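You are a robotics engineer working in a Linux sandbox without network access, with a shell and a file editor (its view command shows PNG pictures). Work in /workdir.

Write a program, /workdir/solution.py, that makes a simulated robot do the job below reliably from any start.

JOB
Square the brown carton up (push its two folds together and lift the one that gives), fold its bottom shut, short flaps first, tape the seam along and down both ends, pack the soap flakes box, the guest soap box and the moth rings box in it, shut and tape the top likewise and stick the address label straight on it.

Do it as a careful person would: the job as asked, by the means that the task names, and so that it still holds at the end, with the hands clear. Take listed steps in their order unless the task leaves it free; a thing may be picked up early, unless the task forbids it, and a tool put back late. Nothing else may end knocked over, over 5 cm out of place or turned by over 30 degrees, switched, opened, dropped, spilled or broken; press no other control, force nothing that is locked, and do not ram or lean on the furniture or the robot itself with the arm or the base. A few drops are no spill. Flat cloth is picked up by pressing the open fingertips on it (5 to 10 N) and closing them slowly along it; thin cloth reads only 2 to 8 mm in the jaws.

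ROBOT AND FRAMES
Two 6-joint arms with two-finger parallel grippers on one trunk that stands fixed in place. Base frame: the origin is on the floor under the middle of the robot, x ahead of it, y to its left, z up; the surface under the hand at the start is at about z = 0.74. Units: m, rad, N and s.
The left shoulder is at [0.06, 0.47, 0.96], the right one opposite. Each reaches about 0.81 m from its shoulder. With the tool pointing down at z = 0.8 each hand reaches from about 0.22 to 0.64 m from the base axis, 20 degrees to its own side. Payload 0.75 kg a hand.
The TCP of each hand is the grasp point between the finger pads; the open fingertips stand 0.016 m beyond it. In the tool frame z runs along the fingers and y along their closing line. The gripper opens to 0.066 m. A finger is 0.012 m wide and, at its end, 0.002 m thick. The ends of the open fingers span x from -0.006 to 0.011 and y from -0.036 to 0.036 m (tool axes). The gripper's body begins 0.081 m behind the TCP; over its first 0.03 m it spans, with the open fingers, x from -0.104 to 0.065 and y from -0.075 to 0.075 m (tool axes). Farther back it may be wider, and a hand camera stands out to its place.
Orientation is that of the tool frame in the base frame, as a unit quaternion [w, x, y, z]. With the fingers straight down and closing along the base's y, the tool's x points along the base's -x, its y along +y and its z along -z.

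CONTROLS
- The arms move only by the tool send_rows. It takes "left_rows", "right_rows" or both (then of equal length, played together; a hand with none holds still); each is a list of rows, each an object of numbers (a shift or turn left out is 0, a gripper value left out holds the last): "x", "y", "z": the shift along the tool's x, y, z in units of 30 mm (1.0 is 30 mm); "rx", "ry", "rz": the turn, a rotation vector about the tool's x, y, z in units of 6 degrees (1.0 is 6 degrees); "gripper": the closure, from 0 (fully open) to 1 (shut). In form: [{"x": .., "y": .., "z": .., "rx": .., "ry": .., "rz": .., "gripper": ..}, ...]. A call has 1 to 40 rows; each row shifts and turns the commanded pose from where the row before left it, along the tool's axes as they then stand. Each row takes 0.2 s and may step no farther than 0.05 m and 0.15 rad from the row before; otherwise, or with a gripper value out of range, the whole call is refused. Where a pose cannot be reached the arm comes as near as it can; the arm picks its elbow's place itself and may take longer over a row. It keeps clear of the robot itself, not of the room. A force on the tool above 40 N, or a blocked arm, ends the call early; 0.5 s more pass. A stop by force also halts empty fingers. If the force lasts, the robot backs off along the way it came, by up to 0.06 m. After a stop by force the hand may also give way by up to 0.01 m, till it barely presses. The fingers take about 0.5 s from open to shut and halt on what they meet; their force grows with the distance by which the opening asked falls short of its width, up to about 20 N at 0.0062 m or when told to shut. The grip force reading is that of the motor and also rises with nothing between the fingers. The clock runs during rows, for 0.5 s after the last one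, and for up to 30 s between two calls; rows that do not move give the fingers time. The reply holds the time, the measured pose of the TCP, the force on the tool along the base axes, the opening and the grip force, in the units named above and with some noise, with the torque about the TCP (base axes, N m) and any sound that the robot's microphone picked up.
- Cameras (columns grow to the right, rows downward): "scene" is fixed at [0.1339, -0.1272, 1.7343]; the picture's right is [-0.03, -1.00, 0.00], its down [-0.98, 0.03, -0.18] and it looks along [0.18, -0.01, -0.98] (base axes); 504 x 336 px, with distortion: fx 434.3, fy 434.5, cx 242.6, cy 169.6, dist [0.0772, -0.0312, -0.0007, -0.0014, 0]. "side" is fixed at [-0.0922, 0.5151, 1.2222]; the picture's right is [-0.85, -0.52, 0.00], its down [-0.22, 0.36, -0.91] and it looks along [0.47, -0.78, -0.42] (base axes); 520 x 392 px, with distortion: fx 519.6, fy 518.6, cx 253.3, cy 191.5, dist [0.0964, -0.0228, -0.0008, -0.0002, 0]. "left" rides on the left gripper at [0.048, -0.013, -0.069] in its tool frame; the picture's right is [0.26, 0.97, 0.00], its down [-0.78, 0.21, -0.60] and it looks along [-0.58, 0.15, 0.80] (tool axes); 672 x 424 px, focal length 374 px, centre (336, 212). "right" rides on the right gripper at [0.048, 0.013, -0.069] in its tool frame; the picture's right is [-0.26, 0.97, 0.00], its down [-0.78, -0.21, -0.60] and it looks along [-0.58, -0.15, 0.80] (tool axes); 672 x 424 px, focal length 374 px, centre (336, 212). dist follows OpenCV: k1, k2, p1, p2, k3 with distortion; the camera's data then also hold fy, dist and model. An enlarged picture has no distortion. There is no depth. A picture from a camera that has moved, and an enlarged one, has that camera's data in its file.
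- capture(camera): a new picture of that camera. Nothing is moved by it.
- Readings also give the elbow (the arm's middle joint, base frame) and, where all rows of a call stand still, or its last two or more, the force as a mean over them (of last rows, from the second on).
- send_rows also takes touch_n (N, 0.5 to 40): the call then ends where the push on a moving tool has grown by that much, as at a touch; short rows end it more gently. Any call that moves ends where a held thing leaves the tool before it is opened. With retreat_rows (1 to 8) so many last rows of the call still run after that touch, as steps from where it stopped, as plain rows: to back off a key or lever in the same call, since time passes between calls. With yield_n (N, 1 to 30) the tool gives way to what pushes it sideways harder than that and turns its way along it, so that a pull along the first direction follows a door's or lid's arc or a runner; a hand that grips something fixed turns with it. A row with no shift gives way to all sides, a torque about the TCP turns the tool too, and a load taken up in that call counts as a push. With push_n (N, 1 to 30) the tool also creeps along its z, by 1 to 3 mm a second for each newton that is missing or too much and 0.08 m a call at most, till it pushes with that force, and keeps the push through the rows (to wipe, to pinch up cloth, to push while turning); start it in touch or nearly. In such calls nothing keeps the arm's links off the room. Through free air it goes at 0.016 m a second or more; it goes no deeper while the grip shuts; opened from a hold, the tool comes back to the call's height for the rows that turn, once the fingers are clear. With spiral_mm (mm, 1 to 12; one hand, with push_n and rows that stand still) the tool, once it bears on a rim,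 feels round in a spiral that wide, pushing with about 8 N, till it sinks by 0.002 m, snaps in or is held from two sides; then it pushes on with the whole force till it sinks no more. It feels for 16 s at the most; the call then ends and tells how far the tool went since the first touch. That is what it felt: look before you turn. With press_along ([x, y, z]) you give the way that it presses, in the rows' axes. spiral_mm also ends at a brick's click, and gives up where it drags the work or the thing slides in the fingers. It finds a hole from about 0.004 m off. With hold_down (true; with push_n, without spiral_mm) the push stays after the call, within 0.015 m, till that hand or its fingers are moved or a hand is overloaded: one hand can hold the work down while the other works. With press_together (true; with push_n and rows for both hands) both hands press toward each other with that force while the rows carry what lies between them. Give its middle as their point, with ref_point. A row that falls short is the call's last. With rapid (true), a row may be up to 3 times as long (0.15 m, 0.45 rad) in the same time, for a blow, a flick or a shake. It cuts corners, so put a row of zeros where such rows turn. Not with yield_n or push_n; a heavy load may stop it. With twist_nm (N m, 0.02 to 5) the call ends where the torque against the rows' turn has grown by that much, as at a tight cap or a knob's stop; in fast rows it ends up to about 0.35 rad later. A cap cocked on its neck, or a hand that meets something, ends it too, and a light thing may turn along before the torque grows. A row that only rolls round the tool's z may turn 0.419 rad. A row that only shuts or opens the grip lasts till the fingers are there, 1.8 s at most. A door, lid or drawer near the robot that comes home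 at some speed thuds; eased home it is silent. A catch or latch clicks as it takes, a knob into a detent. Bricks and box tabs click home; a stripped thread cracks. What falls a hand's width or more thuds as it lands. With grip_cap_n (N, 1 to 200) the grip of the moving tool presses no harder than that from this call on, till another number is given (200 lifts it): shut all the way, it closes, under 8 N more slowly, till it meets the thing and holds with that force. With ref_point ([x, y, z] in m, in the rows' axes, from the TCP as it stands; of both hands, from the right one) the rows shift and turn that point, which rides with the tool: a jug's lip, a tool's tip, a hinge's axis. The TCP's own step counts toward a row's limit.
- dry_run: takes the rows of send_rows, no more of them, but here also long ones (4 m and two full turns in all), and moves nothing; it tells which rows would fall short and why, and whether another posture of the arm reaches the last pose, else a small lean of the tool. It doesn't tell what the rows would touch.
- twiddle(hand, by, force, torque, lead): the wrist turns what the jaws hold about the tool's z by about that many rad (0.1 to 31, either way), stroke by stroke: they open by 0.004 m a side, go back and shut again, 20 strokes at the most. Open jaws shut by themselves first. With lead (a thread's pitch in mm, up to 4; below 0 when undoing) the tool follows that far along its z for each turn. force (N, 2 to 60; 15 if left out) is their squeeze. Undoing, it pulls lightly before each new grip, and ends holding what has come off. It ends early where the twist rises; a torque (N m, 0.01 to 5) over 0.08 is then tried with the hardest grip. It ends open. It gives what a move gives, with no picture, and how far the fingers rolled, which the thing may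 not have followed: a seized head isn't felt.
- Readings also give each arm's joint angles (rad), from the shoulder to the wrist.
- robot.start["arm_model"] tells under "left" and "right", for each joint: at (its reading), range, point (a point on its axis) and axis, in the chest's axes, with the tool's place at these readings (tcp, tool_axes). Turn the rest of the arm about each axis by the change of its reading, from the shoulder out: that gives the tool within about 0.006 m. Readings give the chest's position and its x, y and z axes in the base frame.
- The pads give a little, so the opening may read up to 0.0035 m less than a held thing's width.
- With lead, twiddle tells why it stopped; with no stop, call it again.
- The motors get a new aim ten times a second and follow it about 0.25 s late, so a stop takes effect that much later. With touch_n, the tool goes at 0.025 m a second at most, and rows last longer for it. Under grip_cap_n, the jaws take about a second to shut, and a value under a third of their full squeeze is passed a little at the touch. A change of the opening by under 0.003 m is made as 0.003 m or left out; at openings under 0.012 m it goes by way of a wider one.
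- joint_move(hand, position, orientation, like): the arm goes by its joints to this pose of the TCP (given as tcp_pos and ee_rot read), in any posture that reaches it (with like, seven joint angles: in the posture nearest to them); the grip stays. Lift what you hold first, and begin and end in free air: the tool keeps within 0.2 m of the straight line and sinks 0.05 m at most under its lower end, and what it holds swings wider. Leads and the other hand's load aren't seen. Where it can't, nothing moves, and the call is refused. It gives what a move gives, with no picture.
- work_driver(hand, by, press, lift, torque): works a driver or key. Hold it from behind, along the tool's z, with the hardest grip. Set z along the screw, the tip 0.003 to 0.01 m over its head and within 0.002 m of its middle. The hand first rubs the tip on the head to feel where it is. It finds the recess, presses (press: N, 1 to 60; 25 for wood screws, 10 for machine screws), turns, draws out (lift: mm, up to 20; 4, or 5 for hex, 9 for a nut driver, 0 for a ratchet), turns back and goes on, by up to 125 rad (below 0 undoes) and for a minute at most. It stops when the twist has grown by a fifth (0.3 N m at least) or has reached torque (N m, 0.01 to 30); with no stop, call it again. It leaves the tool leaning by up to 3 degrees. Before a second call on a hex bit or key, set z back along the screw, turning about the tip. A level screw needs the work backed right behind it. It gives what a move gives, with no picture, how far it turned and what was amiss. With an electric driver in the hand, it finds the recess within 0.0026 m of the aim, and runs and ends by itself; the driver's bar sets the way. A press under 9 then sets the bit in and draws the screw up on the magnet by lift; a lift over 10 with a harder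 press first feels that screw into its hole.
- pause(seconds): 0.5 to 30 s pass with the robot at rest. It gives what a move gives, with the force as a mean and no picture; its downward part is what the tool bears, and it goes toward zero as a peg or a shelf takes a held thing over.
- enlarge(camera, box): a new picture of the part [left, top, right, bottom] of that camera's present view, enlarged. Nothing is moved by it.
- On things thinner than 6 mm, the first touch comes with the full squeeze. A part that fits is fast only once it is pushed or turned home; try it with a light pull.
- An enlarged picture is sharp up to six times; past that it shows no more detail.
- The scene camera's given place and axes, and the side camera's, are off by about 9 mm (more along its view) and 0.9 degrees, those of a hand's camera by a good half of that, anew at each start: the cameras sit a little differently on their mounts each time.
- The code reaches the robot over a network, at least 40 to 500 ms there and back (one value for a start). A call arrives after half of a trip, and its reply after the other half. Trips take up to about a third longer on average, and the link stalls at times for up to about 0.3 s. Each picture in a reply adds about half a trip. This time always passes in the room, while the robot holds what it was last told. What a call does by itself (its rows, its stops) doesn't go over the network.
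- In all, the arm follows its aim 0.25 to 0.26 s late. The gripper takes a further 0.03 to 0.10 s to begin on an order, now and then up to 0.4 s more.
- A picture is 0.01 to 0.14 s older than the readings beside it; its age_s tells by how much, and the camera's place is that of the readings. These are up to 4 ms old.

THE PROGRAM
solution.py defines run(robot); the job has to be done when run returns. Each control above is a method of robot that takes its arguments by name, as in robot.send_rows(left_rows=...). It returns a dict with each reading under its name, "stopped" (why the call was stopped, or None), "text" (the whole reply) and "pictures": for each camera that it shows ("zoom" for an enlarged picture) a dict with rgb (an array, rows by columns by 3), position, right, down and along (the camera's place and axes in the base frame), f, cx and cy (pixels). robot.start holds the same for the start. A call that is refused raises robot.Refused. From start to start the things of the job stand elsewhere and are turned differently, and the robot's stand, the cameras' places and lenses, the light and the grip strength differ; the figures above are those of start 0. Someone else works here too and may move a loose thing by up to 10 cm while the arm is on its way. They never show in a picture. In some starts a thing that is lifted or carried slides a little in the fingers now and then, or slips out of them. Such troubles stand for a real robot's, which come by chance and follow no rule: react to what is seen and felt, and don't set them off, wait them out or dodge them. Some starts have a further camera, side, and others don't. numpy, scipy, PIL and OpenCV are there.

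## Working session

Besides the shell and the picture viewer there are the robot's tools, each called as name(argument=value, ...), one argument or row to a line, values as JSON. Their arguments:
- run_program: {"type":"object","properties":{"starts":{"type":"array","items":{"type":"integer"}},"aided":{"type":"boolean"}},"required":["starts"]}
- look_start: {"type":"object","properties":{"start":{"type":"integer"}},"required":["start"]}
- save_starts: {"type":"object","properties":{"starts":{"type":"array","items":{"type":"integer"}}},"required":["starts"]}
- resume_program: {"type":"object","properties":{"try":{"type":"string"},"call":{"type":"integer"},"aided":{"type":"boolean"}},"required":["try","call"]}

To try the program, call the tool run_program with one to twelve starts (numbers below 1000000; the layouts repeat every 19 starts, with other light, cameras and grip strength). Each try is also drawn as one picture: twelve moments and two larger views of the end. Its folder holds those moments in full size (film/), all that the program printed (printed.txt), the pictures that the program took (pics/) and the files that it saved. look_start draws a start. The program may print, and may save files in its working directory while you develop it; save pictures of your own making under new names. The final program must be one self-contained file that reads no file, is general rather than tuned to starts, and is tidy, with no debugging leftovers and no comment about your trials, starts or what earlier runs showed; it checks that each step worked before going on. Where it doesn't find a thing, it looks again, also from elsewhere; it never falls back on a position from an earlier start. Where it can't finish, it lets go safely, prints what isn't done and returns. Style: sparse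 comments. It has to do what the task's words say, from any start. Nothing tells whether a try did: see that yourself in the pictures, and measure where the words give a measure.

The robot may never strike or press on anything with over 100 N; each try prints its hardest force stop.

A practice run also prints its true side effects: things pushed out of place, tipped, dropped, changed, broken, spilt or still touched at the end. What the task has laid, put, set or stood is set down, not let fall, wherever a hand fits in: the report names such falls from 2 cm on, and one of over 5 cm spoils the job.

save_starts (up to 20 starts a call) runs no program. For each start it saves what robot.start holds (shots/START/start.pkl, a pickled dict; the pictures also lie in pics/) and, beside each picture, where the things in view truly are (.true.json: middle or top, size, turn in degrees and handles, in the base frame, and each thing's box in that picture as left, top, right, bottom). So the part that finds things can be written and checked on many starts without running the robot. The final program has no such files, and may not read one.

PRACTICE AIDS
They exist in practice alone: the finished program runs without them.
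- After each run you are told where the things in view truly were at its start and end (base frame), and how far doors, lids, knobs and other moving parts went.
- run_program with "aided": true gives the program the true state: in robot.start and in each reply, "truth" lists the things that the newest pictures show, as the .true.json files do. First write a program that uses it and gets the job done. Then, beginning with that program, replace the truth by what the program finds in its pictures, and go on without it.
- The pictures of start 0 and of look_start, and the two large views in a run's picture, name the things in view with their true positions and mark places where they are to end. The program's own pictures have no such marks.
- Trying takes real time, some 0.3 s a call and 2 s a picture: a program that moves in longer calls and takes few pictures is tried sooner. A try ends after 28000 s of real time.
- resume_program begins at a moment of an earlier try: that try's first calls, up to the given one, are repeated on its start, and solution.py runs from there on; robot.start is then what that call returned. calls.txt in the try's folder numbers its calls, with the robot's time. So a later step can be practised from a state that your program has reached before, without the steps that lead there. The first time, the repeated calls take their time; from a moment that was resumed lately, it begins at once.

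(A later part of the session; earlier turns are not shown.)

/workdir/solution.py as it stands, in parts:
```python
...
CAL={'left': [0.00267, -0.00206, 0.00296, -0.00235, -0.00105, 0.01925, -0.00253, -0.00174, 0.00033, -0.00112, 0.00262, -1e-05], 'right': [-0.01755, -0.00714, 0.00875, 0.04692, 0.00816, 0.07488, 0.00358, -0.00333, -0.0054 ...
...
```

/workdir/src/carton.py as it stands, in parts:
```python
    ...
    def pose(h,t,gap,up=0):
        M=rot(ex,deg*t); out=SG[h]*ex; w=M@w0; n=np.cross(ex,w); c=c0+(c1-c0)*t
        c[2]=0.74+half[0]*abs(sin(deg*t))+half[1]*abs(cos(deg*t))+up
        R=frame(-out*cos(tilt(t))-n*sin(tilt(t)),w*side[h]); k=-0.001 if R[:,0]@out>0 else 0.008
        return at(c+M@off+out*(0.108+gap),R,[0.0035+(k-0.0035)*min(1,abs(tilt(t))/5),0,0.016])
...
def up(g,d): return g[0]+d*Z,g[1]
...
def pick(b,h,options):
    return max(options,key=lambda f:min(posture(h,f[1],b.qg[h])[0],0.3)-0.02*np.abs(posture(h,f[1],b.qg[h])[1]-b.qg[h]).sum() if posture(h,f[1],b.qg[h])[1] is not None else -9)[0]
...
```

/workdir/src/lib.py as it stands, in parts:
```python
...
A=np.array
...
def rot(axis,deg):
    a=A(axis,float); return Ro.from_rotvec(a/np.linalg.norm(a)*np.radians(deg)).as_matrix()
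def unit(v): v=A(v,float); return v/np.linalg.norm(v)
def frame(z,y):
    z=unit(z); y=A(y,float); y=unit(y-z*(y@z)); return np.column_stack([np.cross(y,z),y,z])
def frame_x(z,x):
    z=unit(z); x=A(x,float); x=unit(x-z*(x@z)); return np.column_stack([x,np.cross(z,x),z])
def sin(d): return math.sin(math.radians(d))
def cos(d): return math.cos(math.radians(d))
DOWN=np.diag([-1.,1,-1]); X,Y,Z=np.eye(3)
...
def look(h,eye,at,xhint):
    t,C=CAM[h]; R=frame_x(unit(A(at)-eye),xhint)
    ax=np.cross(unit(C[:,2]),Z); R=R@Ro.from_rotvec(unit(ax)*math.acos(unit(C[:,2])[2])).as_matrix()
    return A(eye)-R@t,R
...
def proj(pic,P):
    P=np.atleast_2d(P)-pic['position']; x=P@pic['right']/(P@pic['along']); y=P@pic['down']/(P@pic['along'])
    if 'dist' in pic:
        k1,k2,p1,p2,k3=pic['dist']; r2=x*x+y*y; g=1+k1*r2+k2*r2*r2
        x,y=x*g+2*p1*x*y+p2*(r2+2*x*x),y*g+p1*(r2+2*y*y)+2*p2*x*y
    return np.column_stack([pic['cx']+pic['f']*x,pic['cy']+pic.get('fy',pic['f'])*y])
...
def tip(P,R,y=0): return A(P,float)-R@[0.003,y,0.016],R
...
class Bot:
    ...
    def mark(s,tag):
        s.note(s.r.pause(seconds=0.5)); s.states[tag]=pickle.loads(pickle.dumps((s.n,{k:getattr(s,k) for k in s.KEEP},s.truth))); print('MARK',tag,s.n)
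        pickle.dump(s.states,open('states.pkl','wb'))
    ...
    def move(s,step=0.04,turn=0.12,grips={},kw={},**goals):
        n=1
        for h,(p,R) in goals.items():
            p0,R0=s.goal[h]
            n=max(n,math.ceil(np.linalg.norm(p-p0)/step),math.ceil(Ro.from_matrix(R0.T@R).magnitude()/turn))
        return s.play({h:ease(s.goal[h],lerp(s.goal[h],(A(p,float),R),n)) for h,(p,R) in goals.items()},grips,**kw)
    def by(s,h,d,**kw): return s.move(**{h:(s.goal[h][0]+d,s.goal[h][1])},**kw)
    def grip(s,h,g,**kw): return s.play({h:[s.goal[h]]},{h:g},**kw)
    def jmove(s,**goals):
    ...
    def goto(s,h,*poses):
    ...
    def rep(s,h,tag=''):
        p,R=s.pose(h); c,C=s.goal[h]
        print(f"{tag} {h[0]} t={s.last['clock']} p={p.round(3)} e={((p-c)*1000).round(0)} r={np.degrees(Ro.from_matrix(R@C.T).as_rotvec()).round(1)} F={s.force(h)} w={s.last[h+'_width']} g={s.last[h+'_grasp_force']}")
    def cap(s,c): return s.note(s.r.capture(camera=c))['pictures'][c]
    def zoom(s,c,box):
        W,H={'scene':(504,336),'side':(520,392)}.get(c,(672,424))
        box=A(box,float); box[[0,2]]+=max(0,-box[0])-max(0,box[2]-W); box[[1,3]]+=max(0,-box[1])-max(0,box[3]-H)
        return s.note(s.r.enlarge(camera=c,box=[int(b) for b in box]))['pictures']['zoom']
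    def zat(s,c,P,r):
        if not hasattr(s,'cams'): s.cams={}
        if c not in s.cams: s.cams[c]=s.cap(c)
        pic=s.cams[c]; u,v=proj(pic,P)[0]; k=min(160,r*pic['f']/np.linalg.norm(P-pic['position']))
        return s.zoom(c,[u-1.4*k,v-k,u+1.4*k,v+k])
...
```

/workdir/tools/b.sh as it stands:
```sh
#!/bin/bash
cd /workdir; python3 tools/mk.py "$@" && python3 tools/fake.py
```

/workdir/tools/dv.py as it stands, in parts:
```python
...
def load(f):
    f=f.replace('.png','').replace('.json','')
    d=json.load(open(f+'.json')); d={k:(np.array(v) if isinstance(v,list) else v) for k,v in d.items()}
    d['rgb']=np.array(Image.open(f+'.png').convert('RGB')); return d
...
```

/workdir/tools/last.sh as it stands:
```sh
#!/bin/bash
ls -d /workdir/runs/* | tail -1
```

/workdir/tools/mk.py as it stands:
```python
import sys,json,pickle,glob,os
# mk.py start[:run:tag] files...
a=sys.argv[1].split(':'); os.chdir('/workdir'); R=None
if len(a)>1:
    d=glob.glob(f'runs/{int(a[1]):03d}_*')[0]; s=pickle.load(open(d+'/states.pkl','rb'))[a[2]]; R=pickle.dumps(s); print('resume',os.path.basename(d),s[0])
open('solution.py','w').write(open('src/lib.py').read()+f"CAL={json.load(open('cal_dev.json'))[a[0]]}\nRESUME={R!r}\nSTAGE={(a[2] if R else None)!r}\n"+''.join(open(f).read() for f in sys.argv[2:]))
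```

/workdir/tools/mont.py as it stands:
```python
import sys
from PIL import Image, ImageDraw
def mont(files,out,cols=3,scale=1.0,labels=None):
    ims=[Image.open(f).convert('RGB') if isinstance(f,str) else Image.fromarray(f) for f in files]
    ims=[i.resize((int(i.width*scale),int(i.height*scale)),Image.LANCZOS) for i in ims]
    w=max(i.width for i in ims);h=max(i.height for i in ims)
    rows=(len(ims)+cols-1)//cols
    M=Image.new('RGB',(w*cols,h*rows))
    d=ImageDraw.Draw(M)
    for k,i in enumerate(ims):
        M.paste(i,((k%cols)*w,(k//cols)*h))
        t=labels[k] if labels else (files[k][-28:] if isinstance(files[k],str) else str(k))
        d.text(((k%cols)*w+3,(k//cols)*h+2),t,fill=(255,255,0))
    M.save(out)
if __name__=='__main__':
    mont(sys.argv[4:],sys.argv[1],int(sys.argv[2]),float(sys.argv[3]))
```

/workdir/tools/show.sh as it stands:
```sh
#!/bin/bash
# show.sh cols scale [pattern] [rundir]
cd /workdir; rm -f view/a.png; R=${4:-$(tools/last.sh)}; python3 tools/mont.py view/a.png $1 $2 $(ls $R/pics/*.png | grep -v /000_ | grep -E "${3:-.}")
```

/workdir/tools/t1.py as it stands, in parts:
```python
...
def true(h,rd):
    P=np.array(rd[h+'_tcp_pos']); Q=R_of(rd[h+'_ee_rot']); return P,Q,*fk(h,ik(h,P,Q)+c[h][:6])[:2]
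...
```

View /workdir/view/a.png

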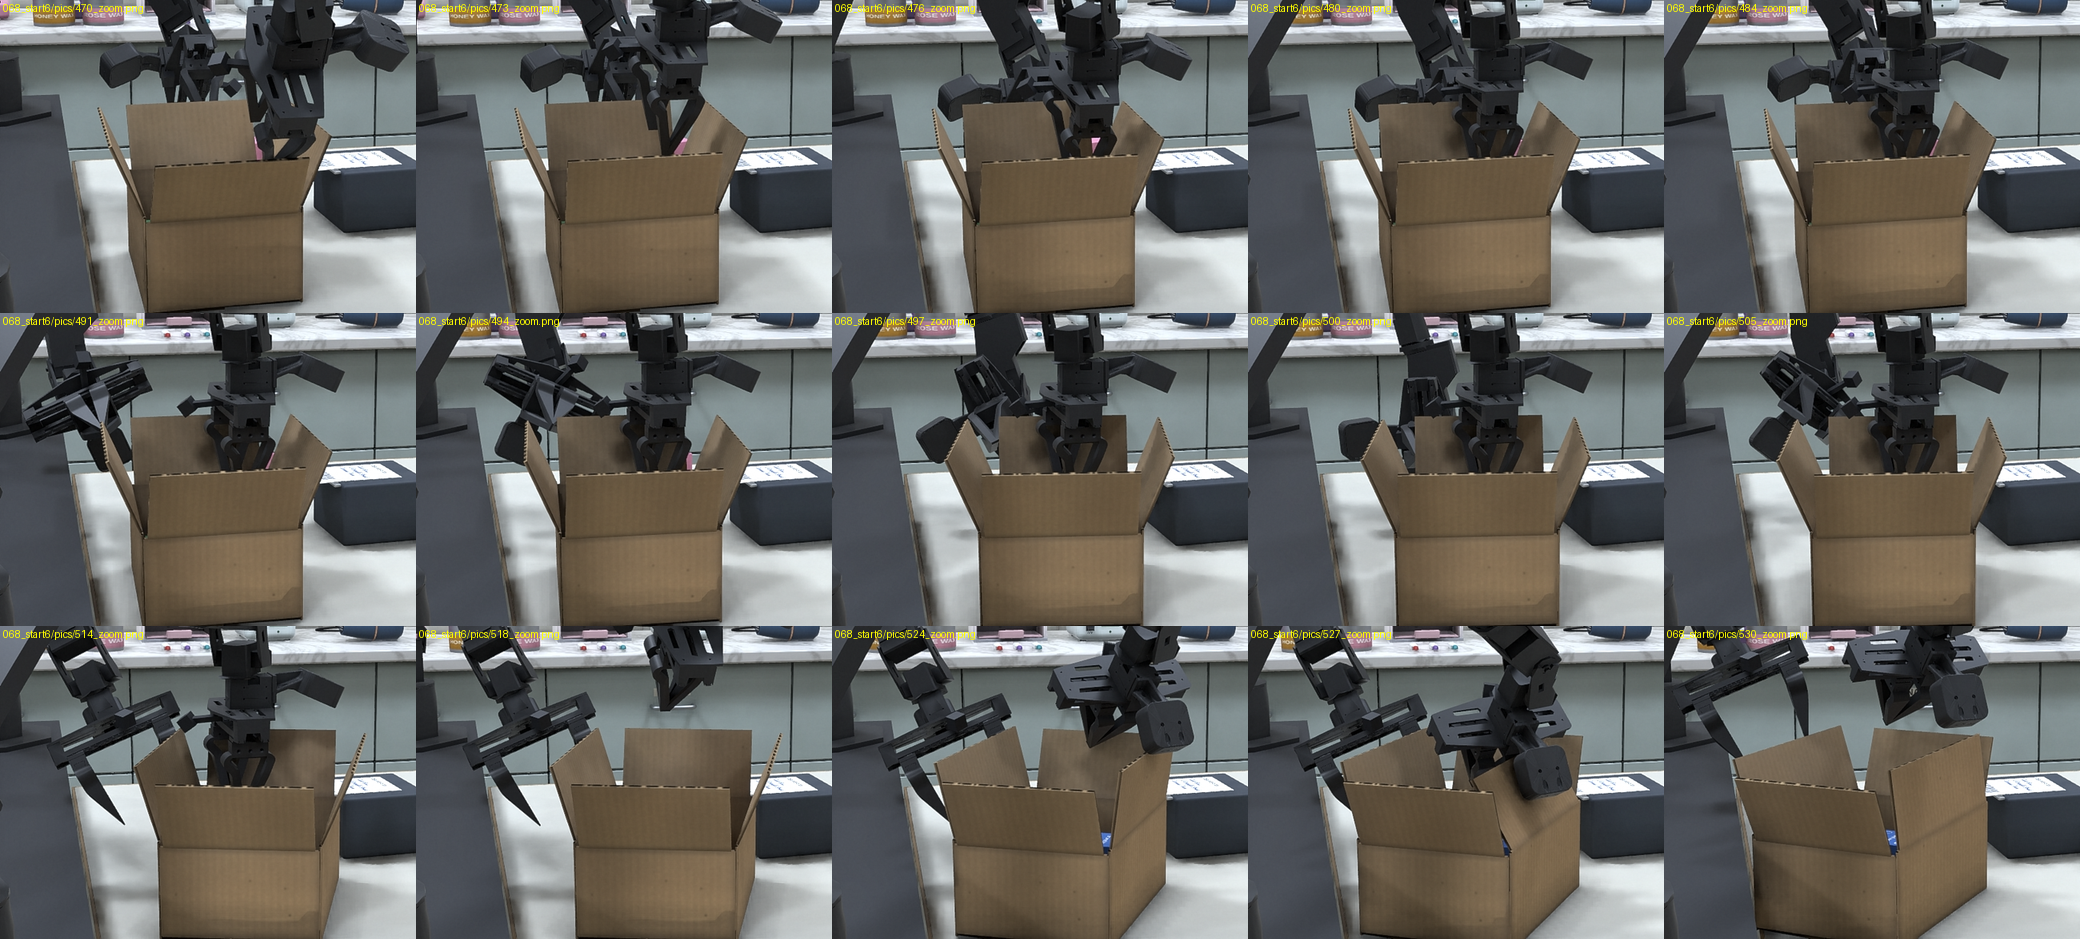

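```bash
cd /workdir
python3 - <<'E'
import json,glob
for s in (0,3,6,11):
    for f in glob.glob(f'/workdir/shots/{s}/**/*scene*.true.json',recursive=True):
        d=json.load(open(f)); d=d if isinstance(d,list) else d['things']
        for t in d:
            if 'label' in t['name']: print(s,t)
E
cat > src/e13.py <<'E'
def run(robot):
    b=Bot(robot,CAL); L=A([0.513,0.165,0.815])
    b.zat('scene',L,0.08); b.zat('side',L,0.08)
    b.jmove(left=look('left',A([0.33,0.2,0.95]),L,-Z)); b.cap('left'); b.zoom('left',[200,120,470,300])
    R=frame_x(unit([1,-0.5,-0.1]),-Z); b.goto('left',(A([0.39,0.25,0.93]),R)); b.move(left=(A([0.39,0.25,0.835]),R)); p=b.cap('left'); u,v=proj(p,L-0.04*X)[0]; b.zoom('left',[u-120,v-75,u+120,v+75]); b.mark('look')
E
tools/b.sh 6:66:put src/carton.py src/e13.py
```

```text
0 {'name': 'address label', 'centre': [0.468, 0.078, 0.815], 'size': [0.076, 0.114, 0.0], 'yaw': -112.0, 'tilt': 0, 'foot_top_z': [0.814, 0.816], 'box': [133, 73, 175, 125]}
0 {'name': 'label feeder', 'centre': [0.492, 0.068, 0.777], 'size': [0.12, 0.118, 0.075], 'yaw': -112.0, 'tilt': 0, 'foot_top_z': [0.74, 0.815], 'box': [130, 59, 192, 127]}
3 {'name': 'address label', 'centre': [0.473, 0.24, 0.815], 'size': [0.076, 0.114, 0.0], 'yaw': -116.0, 'tilt': 0, 'foot_top_z': [0.814, 0.816], 'box': [162, 42, 216, 92]}
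3 {'name': 'label feeder', 'centre': [0.496, 0.229, 0.777], 'size': [0.12, 0.118, 0.075], 'yaw': -116.0, 'tilt': 0, 'foot_top_z': [0.74, 0.815], 'box': [166, 31, 230, 100]}
6 {'name': 'address label', 'centre': [0.513, 0.165, 0.815], 'size': [0.076, 0.114, 0.0], 'yaw': -86.0, 'tilt': 0, 'foot_top_z': [0.814, 0.816], 'box': [146, 111, 182, 152]}
11 {'name': 'address label', 'centre': [0.608, 0.225, 0.815], 'size': [0.076, 0.114, 0.0], 'yaw': -94.0, 'tilt': 0, 'foot_top_z': [0.814, 0.816], 'box': [132, 96, 172, 148]}
11 {'name': 'label feeder', 'centre': [0.634, 0.224, 0.777], 'size': [0.12, 0.118, 0.075], 'yaw': -94.0, 'tilt': 0, 'foot_top_z': [0.74, 0.815], 'box': [122, 84, 185, 147]}
resume 066_start6 289
fake ok
left keepout -2 [  30.  -35. -225.] @314: R=frame_x(unit([1,-0.5,-0.1]),-Z); b.goto('left',(A([0.39,0.25,0.93]),
```

```bash
cd /workdir && sed -i 's/unit(\[1,-0.5,-0.1\])/unit([1,-0.8,-0.15])/; s/0.39,0.25,0.93/0.41,0.26,0.95/; s/0.39,0.25,0.835/0.41,0.26,0.84/' src/e13.py && tools/b.sh 6:66:put src/carton.py src/e13.py; python3 - <<'E'
import json,glob
for s in range(19):
    T={}
    for f in glob.glob(f'/workdir/shots/{s}/**/*.true.json',recursive=True):
        d=json.load(open(f)); d=d if isinstance(d,list) else d['things']
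        T.update({t['name']:t for t in d})
    g=lambda n:(T[n]['centre'][:2],T[n]['yaw']) if n in T else None
    print(s,'lab',*g('address label'),'cart',*g('brown carton'),'gun',g('red tape gun'),'leaf',[(t['centre'][:2],t['yaw']) for n,t in T.items() if 'leaf' in n or 'instr' in n or 'card' in n])
print(list(T))
E
```

```text
resume 066_start6 289
fake ok
0 lab [0.468, 0.078] -112.0 cart [0.344, -0.189] -103.0 gun None leaf [([0.615, -0.26], -97.0)]
1 lab [0.601, 0.123] -106.0 cart [0.424, -0.168] -107.0 gun None leaf []Traceback (most recent call last):
  File "<stdin>", line 8, in <module>
TypeError: Value after * must be an iterable, not NoneType
```

resume_program(
  try="066_start6",
  call=289,
  aided=true,
)

```text
start 6: the program ran to its end; ended at 432 s after 12 calls; force stops 0; side effects: none; picture: runs/069_start6/film.png
truly, at the start (base frame, m): brown carton middle [0.375, -0.055, 0.742], turned -94.0 degrees; soap flakes box middle [0.381, 0.119, 0.77], turned -148.0 degrees; brown carton inside top [0.333, -0.052, 0.818], turned -94.0 degrees; guest soap box middle [0.365, 0.24, 0.76], turned 172.0 degrees; moth rings box middle [0.243, 0.165, 0.771], turned -102.0 degrees; address label middle [0.513, 0.165, 0.815], turned -86.0 degrees; brown carton left wall middle [0.377, -0.025, 0.748], turned to 2.0 degrees (shut 90.0, open 0.0); brown carton left bottom flap middle [0.295, -0.02, 0.748], turned to 0.0 degrees (shut 90.0, open 0.0); brown carton front bottom flap middle [0.289, -0.05, 0.742], turned to 0.0 degrees (shut 90.0, open 0.0); brown carton back wall middle [0.366, -0.205, 0.751], turned to 178.0 degrees (shut 90.0, open 0.0); brown carton left top flap middle [0.46, -0.031, 0.748], turned to 0.0 degrees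 (shut 90.0, open 0.0); brown carton back bottom flap middle [0.279, -0.199, 0.751], turned to 0.0 degrees (shut 90.0, open 0.0); brown carton front top flap middle [0.462, -0.061, 0.742], turned to 0.0 degrees (shut 90.0, open 0.0); brown carton right wall middle [0.364, -0.235, 0.744], turned to 2.0 degrees (shut 90.0, open 0.0); brown carton back top flap middle [0.452, -0.211, 0.751], turned to 0.0 degrees (shut 90.0, open 0.0); brown carton right bottom flap middle [0.281, -0.229, 0.744], turned to -0.0 degrees (shut 90.0, open 0.0)
truly, at the end (base frame, m): brown carton middle [0.24, -0.121, 0.864], turned -92.0 degrees; soap flakes box middle [0.301, 0.411, 0.77], turned -89.0 degrees; brown carton inside top [0.316, -0.124, 0.906], turned -92.0 degrees; guest soap box middle [0.404, 0.472, 0.76], turned 90.0 degrees; moth rings box middle [0.302, 0.521, 0.771], turned -90.0 degrees; address label middle [0.513, 0.165, 0.815], turned -86.0 degrees; red tape gun middle [0.383, -0.467, 0.769], turned 2.0 degrees; label feeder middle [0.539, 0.167, 0.777], turned -86.0 degrees; brown carton right wall middle [0.313, -0.234, 0.864], turned to 87.4 degrees (shut 90.0, open 0.0); brown carton right top flap middle [0.312, -0.234, 0.782], turned to -0.0 degrees (shut 90.0, open 0.0); brown carton right bottom flap middle [0.315, -0.196, 0.908], turned to 90.0 degrees (shut 90.0, open 0.0); brown carton left wall middle [0.32, -0.02, 0.864], turned to 87.4 degrees (shut 90.0, open 0.0); brown carton left top flap middle [0.32, -0.021, 0.782], turned to 0.7 degrees (shut 90.0, open 0.0); brown carton left bottom flap middle [0.317, -0.058, 0.908], turned to 90.0 degrees (shut 90.0, open 0.0); brown carton back bottom flap middle [0.355, -0.132, 0.912], turned to 90.2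 degrees (shut 90.0, open 0.0); brown carton front bottom flap middle [0.278, -0.122, 0.912], turned to 90.3 degrees (shut 90.0, open 0.0)
truly, parts that move: brown carton left wall turns from 90 (shut) to 0 (open) degrees: 2 at the start, 2 to 87.4 on the way, 87.4 at the end; brown carton left bottom flap turns from 90 (shut) to 0 (open) degrees: 0 at the start, 0 to 90 on the way, 90 at the end; brown carton front bottom flap turns from 90 (shut) to 0 (open) degrees: 0 at the start, 0 to 90.3 on the way, 90.3 at the end; brown carton back wall turns from 90 (shut) to 0 (open) degrees: 178 at the start, 92.6 to 178 on the way, 92.6 at the end; brown carton left top flap turns from 90 (shut) to 0 (open) degrees: 0 at the start, 0 to 0.7 on the way, 0.7 at the end; brown carton back bottom flap turns from 90 (shut) to 0 (open) degrees: 0 at the start, 0 to 90.2 on the way, 90.2 at the end; brown carton front top flap turns from 90 (shut) to 0 (open) degrees: 0 at the start, 0 to 1.2 on the way, 1.2 at the end; brown carton right wall turns from 90 (shut) to 0 (open) degrees: 2 at the start, 2 to 87.4 on the way, 87.4 at the end
MARK look 301
```

```bash
cd /workdir && tools/show.sh 3 1.0 "zoom|left"; python3 tools/lay.py 2>&1 | cut -c1-220 | head -30
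```

```text
0 carton 0.34,-0.19,-103 | feeder 0.49,0.07,-112 | label 0.47,0.08,-112 | leaflet 0.61,-0.26,-97
1 carton 0.42,-0.17,-107 | label 0.60,0.12,-106
2 feeder 0.57,0.15,-90 | label 0.54,0.15,-90
3 feeder 0.50,0.23,-116 | label 0.47,0.24,-116
4 feeder 0.56,0.13,-102 | label 0.53,0.13,-102
5 carton 0.29,-0.08,-76 | feeder 0.51,0.17,-85 | label 0.49,0.17,-85 | leaflet 0.58,-0.13,-89
6 carton 0.38,-0.06,-94 | label 0.51,0.17,-86
7 carton 0.42,-0.25,-97 | feeder 0.56,0.02,-71 | label 0.54,0.01,-71
8 carton 0.39,-0.20,-90 | feeder 0.52,0.06,-90 | label 0.49,0.06,-90
9 carton 0.35,-0.13,-93 | label 0.49,0.11,-75 | leaflet 0.59,-0.22,-85
10 carton 0.42,-0.12,-118 | label 0.52,0.18,-98 | leaflet 0.69,-0.18,-93
11 carton 0.47,0.02,-83 | feeder 0.63,0.22,-94 | label 0.61,0.23,-94 | leaflet 0.75,-0.11,-101
12 carton 0.48,-0.18,-82 | feeder 0.58,0.16,-76 | label 0.55,0.15,-76
13 carton 0.40,-0.29,-105 | feeder 0.57,0.03,-94 | gun 0.40,-0.65,-21 | label 0.55,0.03,-94
14 carton 0.40,-0.06,-70 | label 0.55,0.15,-93
15 carton 0.43,-0.08,-91 | label 0.55,0.18,-94
16 feeder 0.55,0.06,-90 | label 0.52,0.06,-90
17 feeder 0.50,0.16,-75 | label 0.47,0.15,-75
18 carton 0.48,-0.07,-92 | label 0.56,0.18,-95
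```

View /workdir/view/a.png

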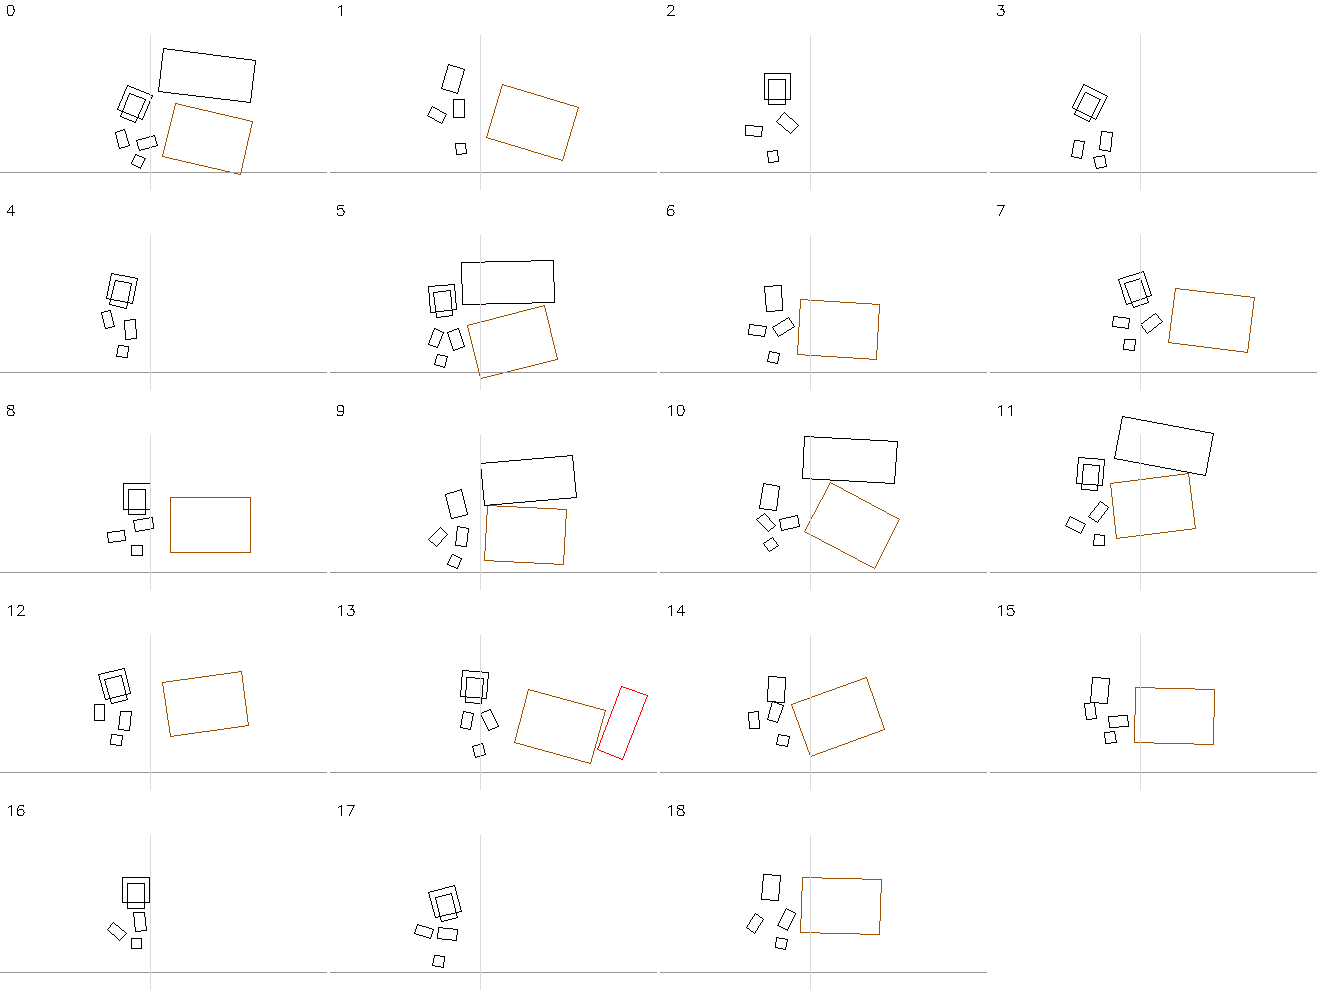

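```bash
cd /workdir && tools/show.sh 3 1.0 "zoom|left"
```

```text
(no output)
```

View /workdir/view/a.png

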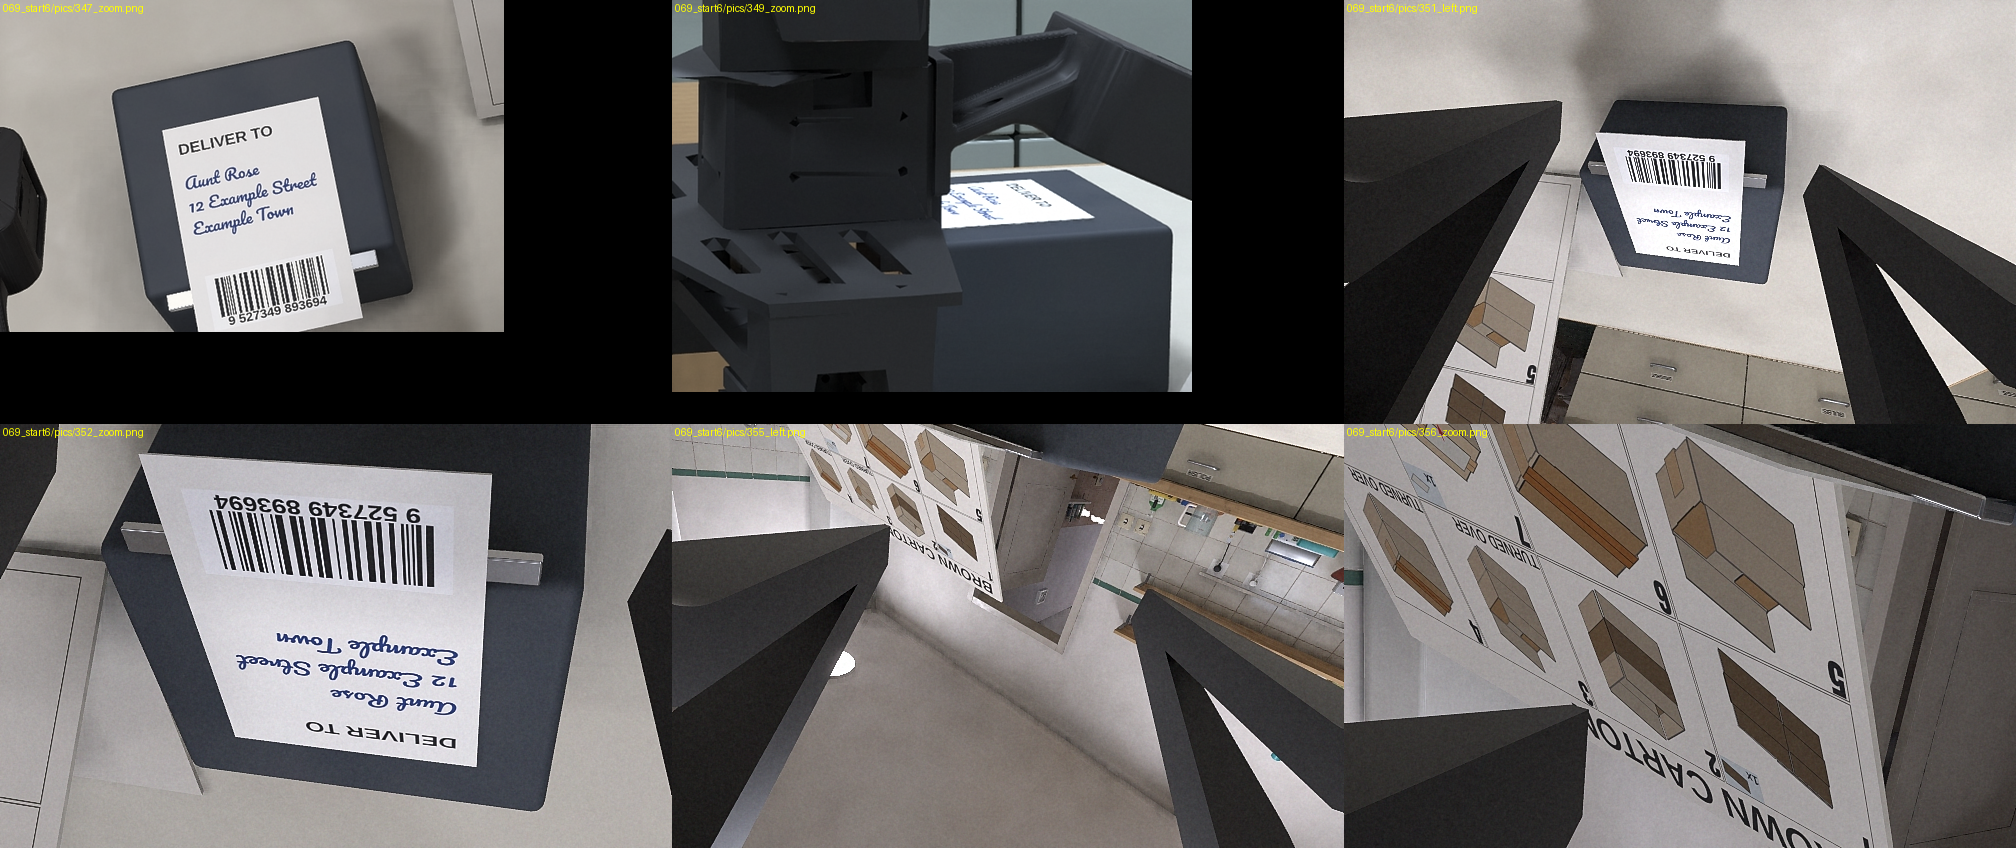

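```bash
cd /workdir && cat > src/e13.py <<'E'
def run(robot):
    b=Bot(robot,CAL); L=A([0.513,0.165,0.815]); v=rot(Z,4)@X; w=np.cross(Z,v)
    def lab(t,c='side',r=0.11):
        p,R=b.pose('left'); b.zat(c,p+R[:,2]*0.04,r); b.cap('left'); b.rep('left',t); print(b.truth['address label'])
    def G(P,v,pitch,back=0,yaw=-25,s=1):
        z=rot(Z,yaw)@(v*cos(pitch)-Z*sin(pitch)); R=frame(z,s*Z); return tip(P-back*z,R)
    P=L-0.042*v+0.005*w
    s=pick(b,'left',[(s,[G(P,v,12,0.05,s=s),G(P,v,12,s=s),G(A([0.316,-0.08,0.93]),-Y,28,s=s)]) for s in(1,-1)]); print(s)
    b.by('left',0.1*Z-0.04*X); b.goto('left',up(G(P,v,12,0.06,s=s),0.06),G(P,v,12,s=s),G(A([0.316,-0.08,0.93]),-Y,28,s=s)); b.move(left=G(P,v,12,0.04,s=s),grips={'left':0.6}); b.move(left=G(P,v,12,s=s),step=0.01); lab('at')
    b.grip('left',1); lab('pinched'); b.move(left=up(G(P,v,12,0.03,s=s),0.03),step=0.008); lab('pulled'); b.move(left=up(G(P,v,12,0.05,s=s),0.17)); lab('lifted'); b.mark('held')
    P=A([0.316,-0.124+0.042,0.914])
    b.move(left=up(G(P,-Y,28,s=s),0.09)); lab('over')
    for z in(0.045,0.025,0.008):
        b.move(left=up(G(P,-Y,28,s=s),z),step=0.006); lab(str(z))
    b.mark('low')
E
tools/b.sh 6:69:look src/carton.py src/e13.py
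```

```text
resume 069_start6 301
fake ok
```

resume_program(
  try="069_start6",
  call=301,
  aided=true,
)

```text
start 6: the program ran to its end; ended at 461 s after 30 calls; force stops 0; side effects: parcel label is still touched; picture: runs/070_start6/film.png
truly, at the start (base frame, m): brown carton middle [0.375, -0.055, 0.742], turned -94.0 degrees; soap flakes box middle [0.381, 0.119, 0.77], turned -148.0 degrees; brown carton inside top [0.333, -0.052, 0.818], turned -94.0 degrees; guest soap box middle [0.365, 0.24, 0.76], turned 172.0 degrees; moth rings box middle [0.243, 0.165, 0.771], turned -102.0 degrees; address label middle [0.513, 0.165, 0.815], turned -86.0 degrees; brown carton left wall middle [0.377, -0.025, 0.748], turned to 2.0 degrees (shut 90.0, open 0.0); brown carton left bottom flap middle [0.295, -0.02, 0.748], turned to 0.0 degrees (shut 90.0, open 0.0); brown carton front bottom flap middle [0.289, -0.05, 0.742], turned to 0.0 degrees (shut 90.0, open 0.0); brown carton back wall middle [0.366, -0.205, 0.751], turned to 178.0 degrees (shut 90.0, open 0.0); brown carton left top flap middle [0.46, -0.031, 0.748], turned to 0.0 degrees (shut 90.0, open 0.0); brown carton back bottom flap middle [0.279, -0.199, 0.751], turned to 0.0 degrees (shut 90.0, open 0.0); brown carton front top flap middle [0.462, -0.061, 0.742], turned to 0.0 degrees (shut 90.0, open 0.0); brown carton right wall middle [0.364, -0.235, 0.744], turned to 2.0 degrees (shut 90.0, open 0.0); brown carton back top flap middle [0.452, -0.211, 0.751], turned to 0.0 degrees (shut 90.0, open 0.0); brown carton right bottom flap middle [0.281, -0.229, 0.744], turned to -0.0 degrees (shut 90.0, open 0.0)
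truly, at the end (base frame, m): brown carton middle [0.24, -0.121, 0.864], turned -92.0 degrees; soap flakes box middle [0.301, 0.411, 0.77], turned -89.0 degrees; brown carton inside top [0.316, -0.124, 0.906], turned -92.0 degrees; guest soap box middle [0.404, 0.472, 0.76], turned 90.0 degrees; moth rings box middle [0.302, 0.521, 0.771], turned -90.0 degrees; address label middle [0.311, -0.123, 0.927], turned 178.0 degrees; brown carton left bottom flap middle [0.317, -0.058, 0.908], turned to 90.0 degrees (shut 90.0, open 0.0); brown carton front bottom flap middle [0.278, -0.122, 0.912], turned to 90.3 degrees (shut 90.0, open 0.0); brown carton back bottom flap middle [0.355, -0.132, 0.912], turned to 90.2 degrees (shut 90.0, open 0.0); brown carton left wall middle [0.32, -0.02, 0.864], turned to 87.4 degrees (shut 90.0, open 0.0); brown carton right bottom flap middle [0.315, -0.196, 0.908], turned to 90.0 degrees (shut 90.0, open 0.0); brown carton left top flap middle [0.32, -0.021, 0.782], turned to 0.7 degrees (shut 90.0, open 0.0); red tape gun middle [0.383, -0.467, 0.769], turned 2.0 degrees; brown carton right wall middle [0.313, -0.234, 0.864], turned to 87.4 degrees (shut 90.0, open 0.0); brown carton front top flap middle [0.24, -0.121, 0.778], turned to 1.2 degrees (shut 90.0, open 0.0); brown carton back top flap middle [0.392, -0.133, 0.778], turned to 0.8 degrees (shut 90.0, open 0.0)
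truly, parts that move: brown carton left wall turns from 90 (shut) to 0 (open) degrees: 2 at the start, 2 to 87.4 on the way, 87.4 at the end; brown carton left bottom flap turns from 90 (shut) to 0 (open) degrees: 0 at the start, 0 to 90 on the way, 90 at the end; brown carton front bottom flap turns from 90 (shut) to 0 (open) degrees: 0 at the start, 0 to 90.3 on the way, 90.3 at the end; brown carton back wall turns from 90 (shut) to 0 (open) degrees: 178 at the start, 92.6 to 178 on the way, 92.6 at the end; brown carton left top flap turns from 90 (shut) to 0 (open) degrees: 0 at the start, 0 to 0.7 on the way, 0.7 at the end; brown carton back bottom flap turns from 90 (shut) to 0 (open) degrees: 0 at the start, 0 to 90.2 on the way, 90.2 at the end; brown carton front top flap turns from 90 (shut) to 0 (open) degrees: 0 at the start, 0 to 1.2 on the way, 1.2 at the end; brown carton right wall turns from 90 (shut) to 0 (open) degrees: 2 at the start, 2 to 87.4 on the way, 87.4 at the end
1
at l t=439.2 p=[0.456 0.168 0.822] e=[ 1. -2.  3.] r=[-0.3 -0.2 -0. ] F=[-4.3  3.7  3.5] w=0.0269 g=0.1
{'name': 'address label', 'centre': [0.513, 0.165, 0.815], 'size': [0.076, 0.114, 0.0], 'yaw': -86.0, 'tilt': 0, 'foot_top_z': [0.814, 0.816]}
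pinched l t=442.0 p=[0.456 0.168 0.821] e=[ 1. -2.  2.] r=[-0.3 -0.2 -0. ] F=[-4.2  2.3  4.1] w=0.0017 g=6.1
{'name': 'address label', 'centre': [0.513, 0.165, 0.818], 'size': [0.076, 0.114, 0.0], 'yaw': -86.0, 'tilt': 0, 'foot_top_z': [0.815, 0.822]}
pulled l t=444.6 p=[0.428 0.18  0.855] e=[ 0. -0.  0.] r=[-0.1 -0.2  0.2] F=[ 3.3 -2.9 -7.2] w=0.0 g=32.0
{'name': 'address label', 'centre': [0.482, 0.178, 0.838], 'size': [0.076, 0.114, 0.0], 'yaw': -86.0, 'tilt': 23, 'foot_top_z': [0.815, 0.862]}
lifted l t=446.8 p=[0.409 0.187 0.997] e=[-0. -0. -1.] r=[ 0.   0.2 -0.1] F=[-0.1 -1.3 -5.2] w=0.0 g=32.2
{'name': 'address label', 'centre': [0.461, 0.185, 0.977], 'size': [0.076, 0.114, 0.0], 'yaw': -86.0, 'tilt': 28, 'foot_top_z': [0.949, 1.006]}
MARK held 318
over l t=452.2 p=[ 0.319 -0.068  1.012] e=[-0.  0.  1.] r=[ 0.2 -0.4 -0.1] F=[-8.3  8.1 -0.4] w=0.0002 g=32.5
{'name': 'address label', 'centre': [0.317, -0.112, 0.979], 'size': [0.076, 0.114, 0.0], 'yaw': 177.0, 'tilt': 41, 'foot_top_z': [0.938, 1.021]}
0.045 l t=455.2 p=[ 0.318 -0.069  0.969] e=[-2. -1.  2.] r=[ 0.2 -0.5 -0.2] F=[ 2.  -1.6  2.9] w=0.0002 g=31.9
{'name': 'address label', 'centre': [0.314, -0.118, 0.945], 'size': [0.076, 0.114, 0.0], 'yaw': 178.0, 'tilt': 29, 'foot_top_z': [0.914, 0.976]}
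0.025 l t=457.4 p=[ 0.318 -0.069  0.948] e=[-1. -1.  2.] r=[ 0.2 -0.5 -0.2] F=[ 2.2 -1.5  2.4] w=0.0002 g=31.7
{'name': 'address label', 'centre': [0.312, -0.121, 0.935], 'size': [0.076, 0.114, 0.0], 'yaw': 178.0, 'tilt': 19, 'foot_top_z': [0.914, 0.956]}
0.008 l t=459.5 p=[ 0.317 -0.069  0.933] e=[-2. -1.  4.] r=[-0.2 -0.4 -0.2] F=[0.6 0.1 3.9] w=0.0002 g=32.1
{'name': 'address label', 'centre': [0.311, -0.123, 0.927], 'size': [0.076, 0.114, 0.0], 'yaw': 178.0, 'tilt': 12, 'foot_top_z': [0.914, 0.941]}
MARK low 331
```

```bash
cd /workdir && tools/show.sh 4 0.7 "zoom|left"
```

```text
(no output)
```

View /workdir/view/a.png

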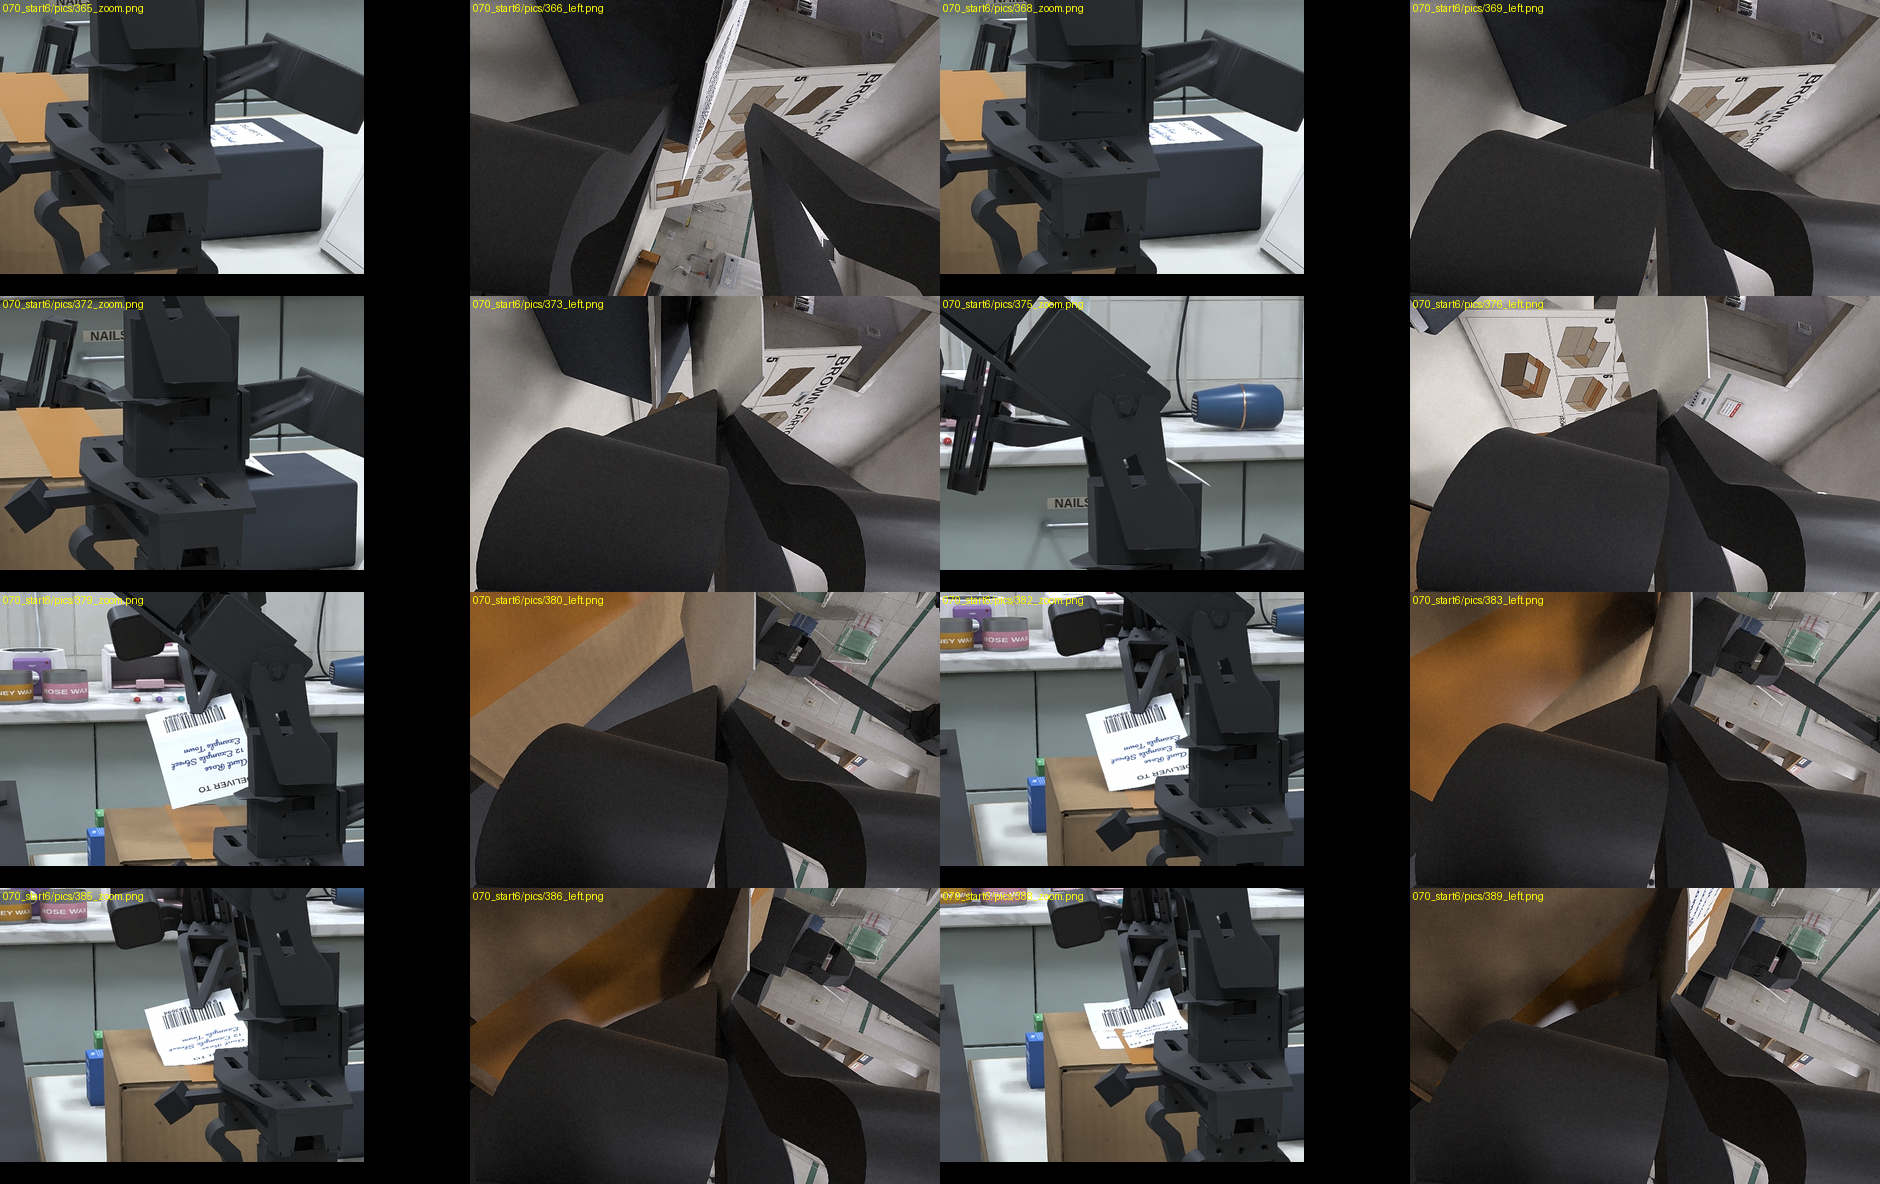

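```bash
cd /workdir && cat > src/e13.py <<'E'
def run(robot):
    b=Bot(robot,CAL); C=A([0.316,-0.124,0.914])
    def lab(t,c='side'):
        b.zat(c,C,0.11); b.rep('left',t); l=b.truth['address label']; print(l['centre'],l['yaw'],l['tilt'],l['foot_top_z'])
    b.jmove(right=(A([0.3,-0.55,1.1]),DOWN))
    b.by('left',-0.005*Z,step=0.003); lab('lower'); b.grip('left',0.9); lab('open')
    z=b.goal['left'][1][:,2].copy(); z[2]=0
    for k in range(3): b.by('left',-0.012*unit(z),step=0.004); lab('back')
    b.by('left',0.08*Z); lab('up','scene'); b.mark('laid')
    R=frame(-Z*cos(30)-Y*sin(30),X)
    b.goto('left',tip(C+0.08*Z,R)); b.grip('left',0.3)
    for y in(-0.03,0.0,0.04):
        b.move(left=tip(C+[0,y,0.015],R)); b.move(left=tip(C+[0,y,-0.008],R),step=0.004); lab('press'); b.move(left=tip(C+[0,y,0.02],R),step=0.01)
    b.by('left',0.1*Z+0.1*Y); lab('done'); lab('done','scene')
E
tools/b.sh 6:70:low src/carton.py src/e13.py
```

```text
resume 070_start6 331
fake ok
```

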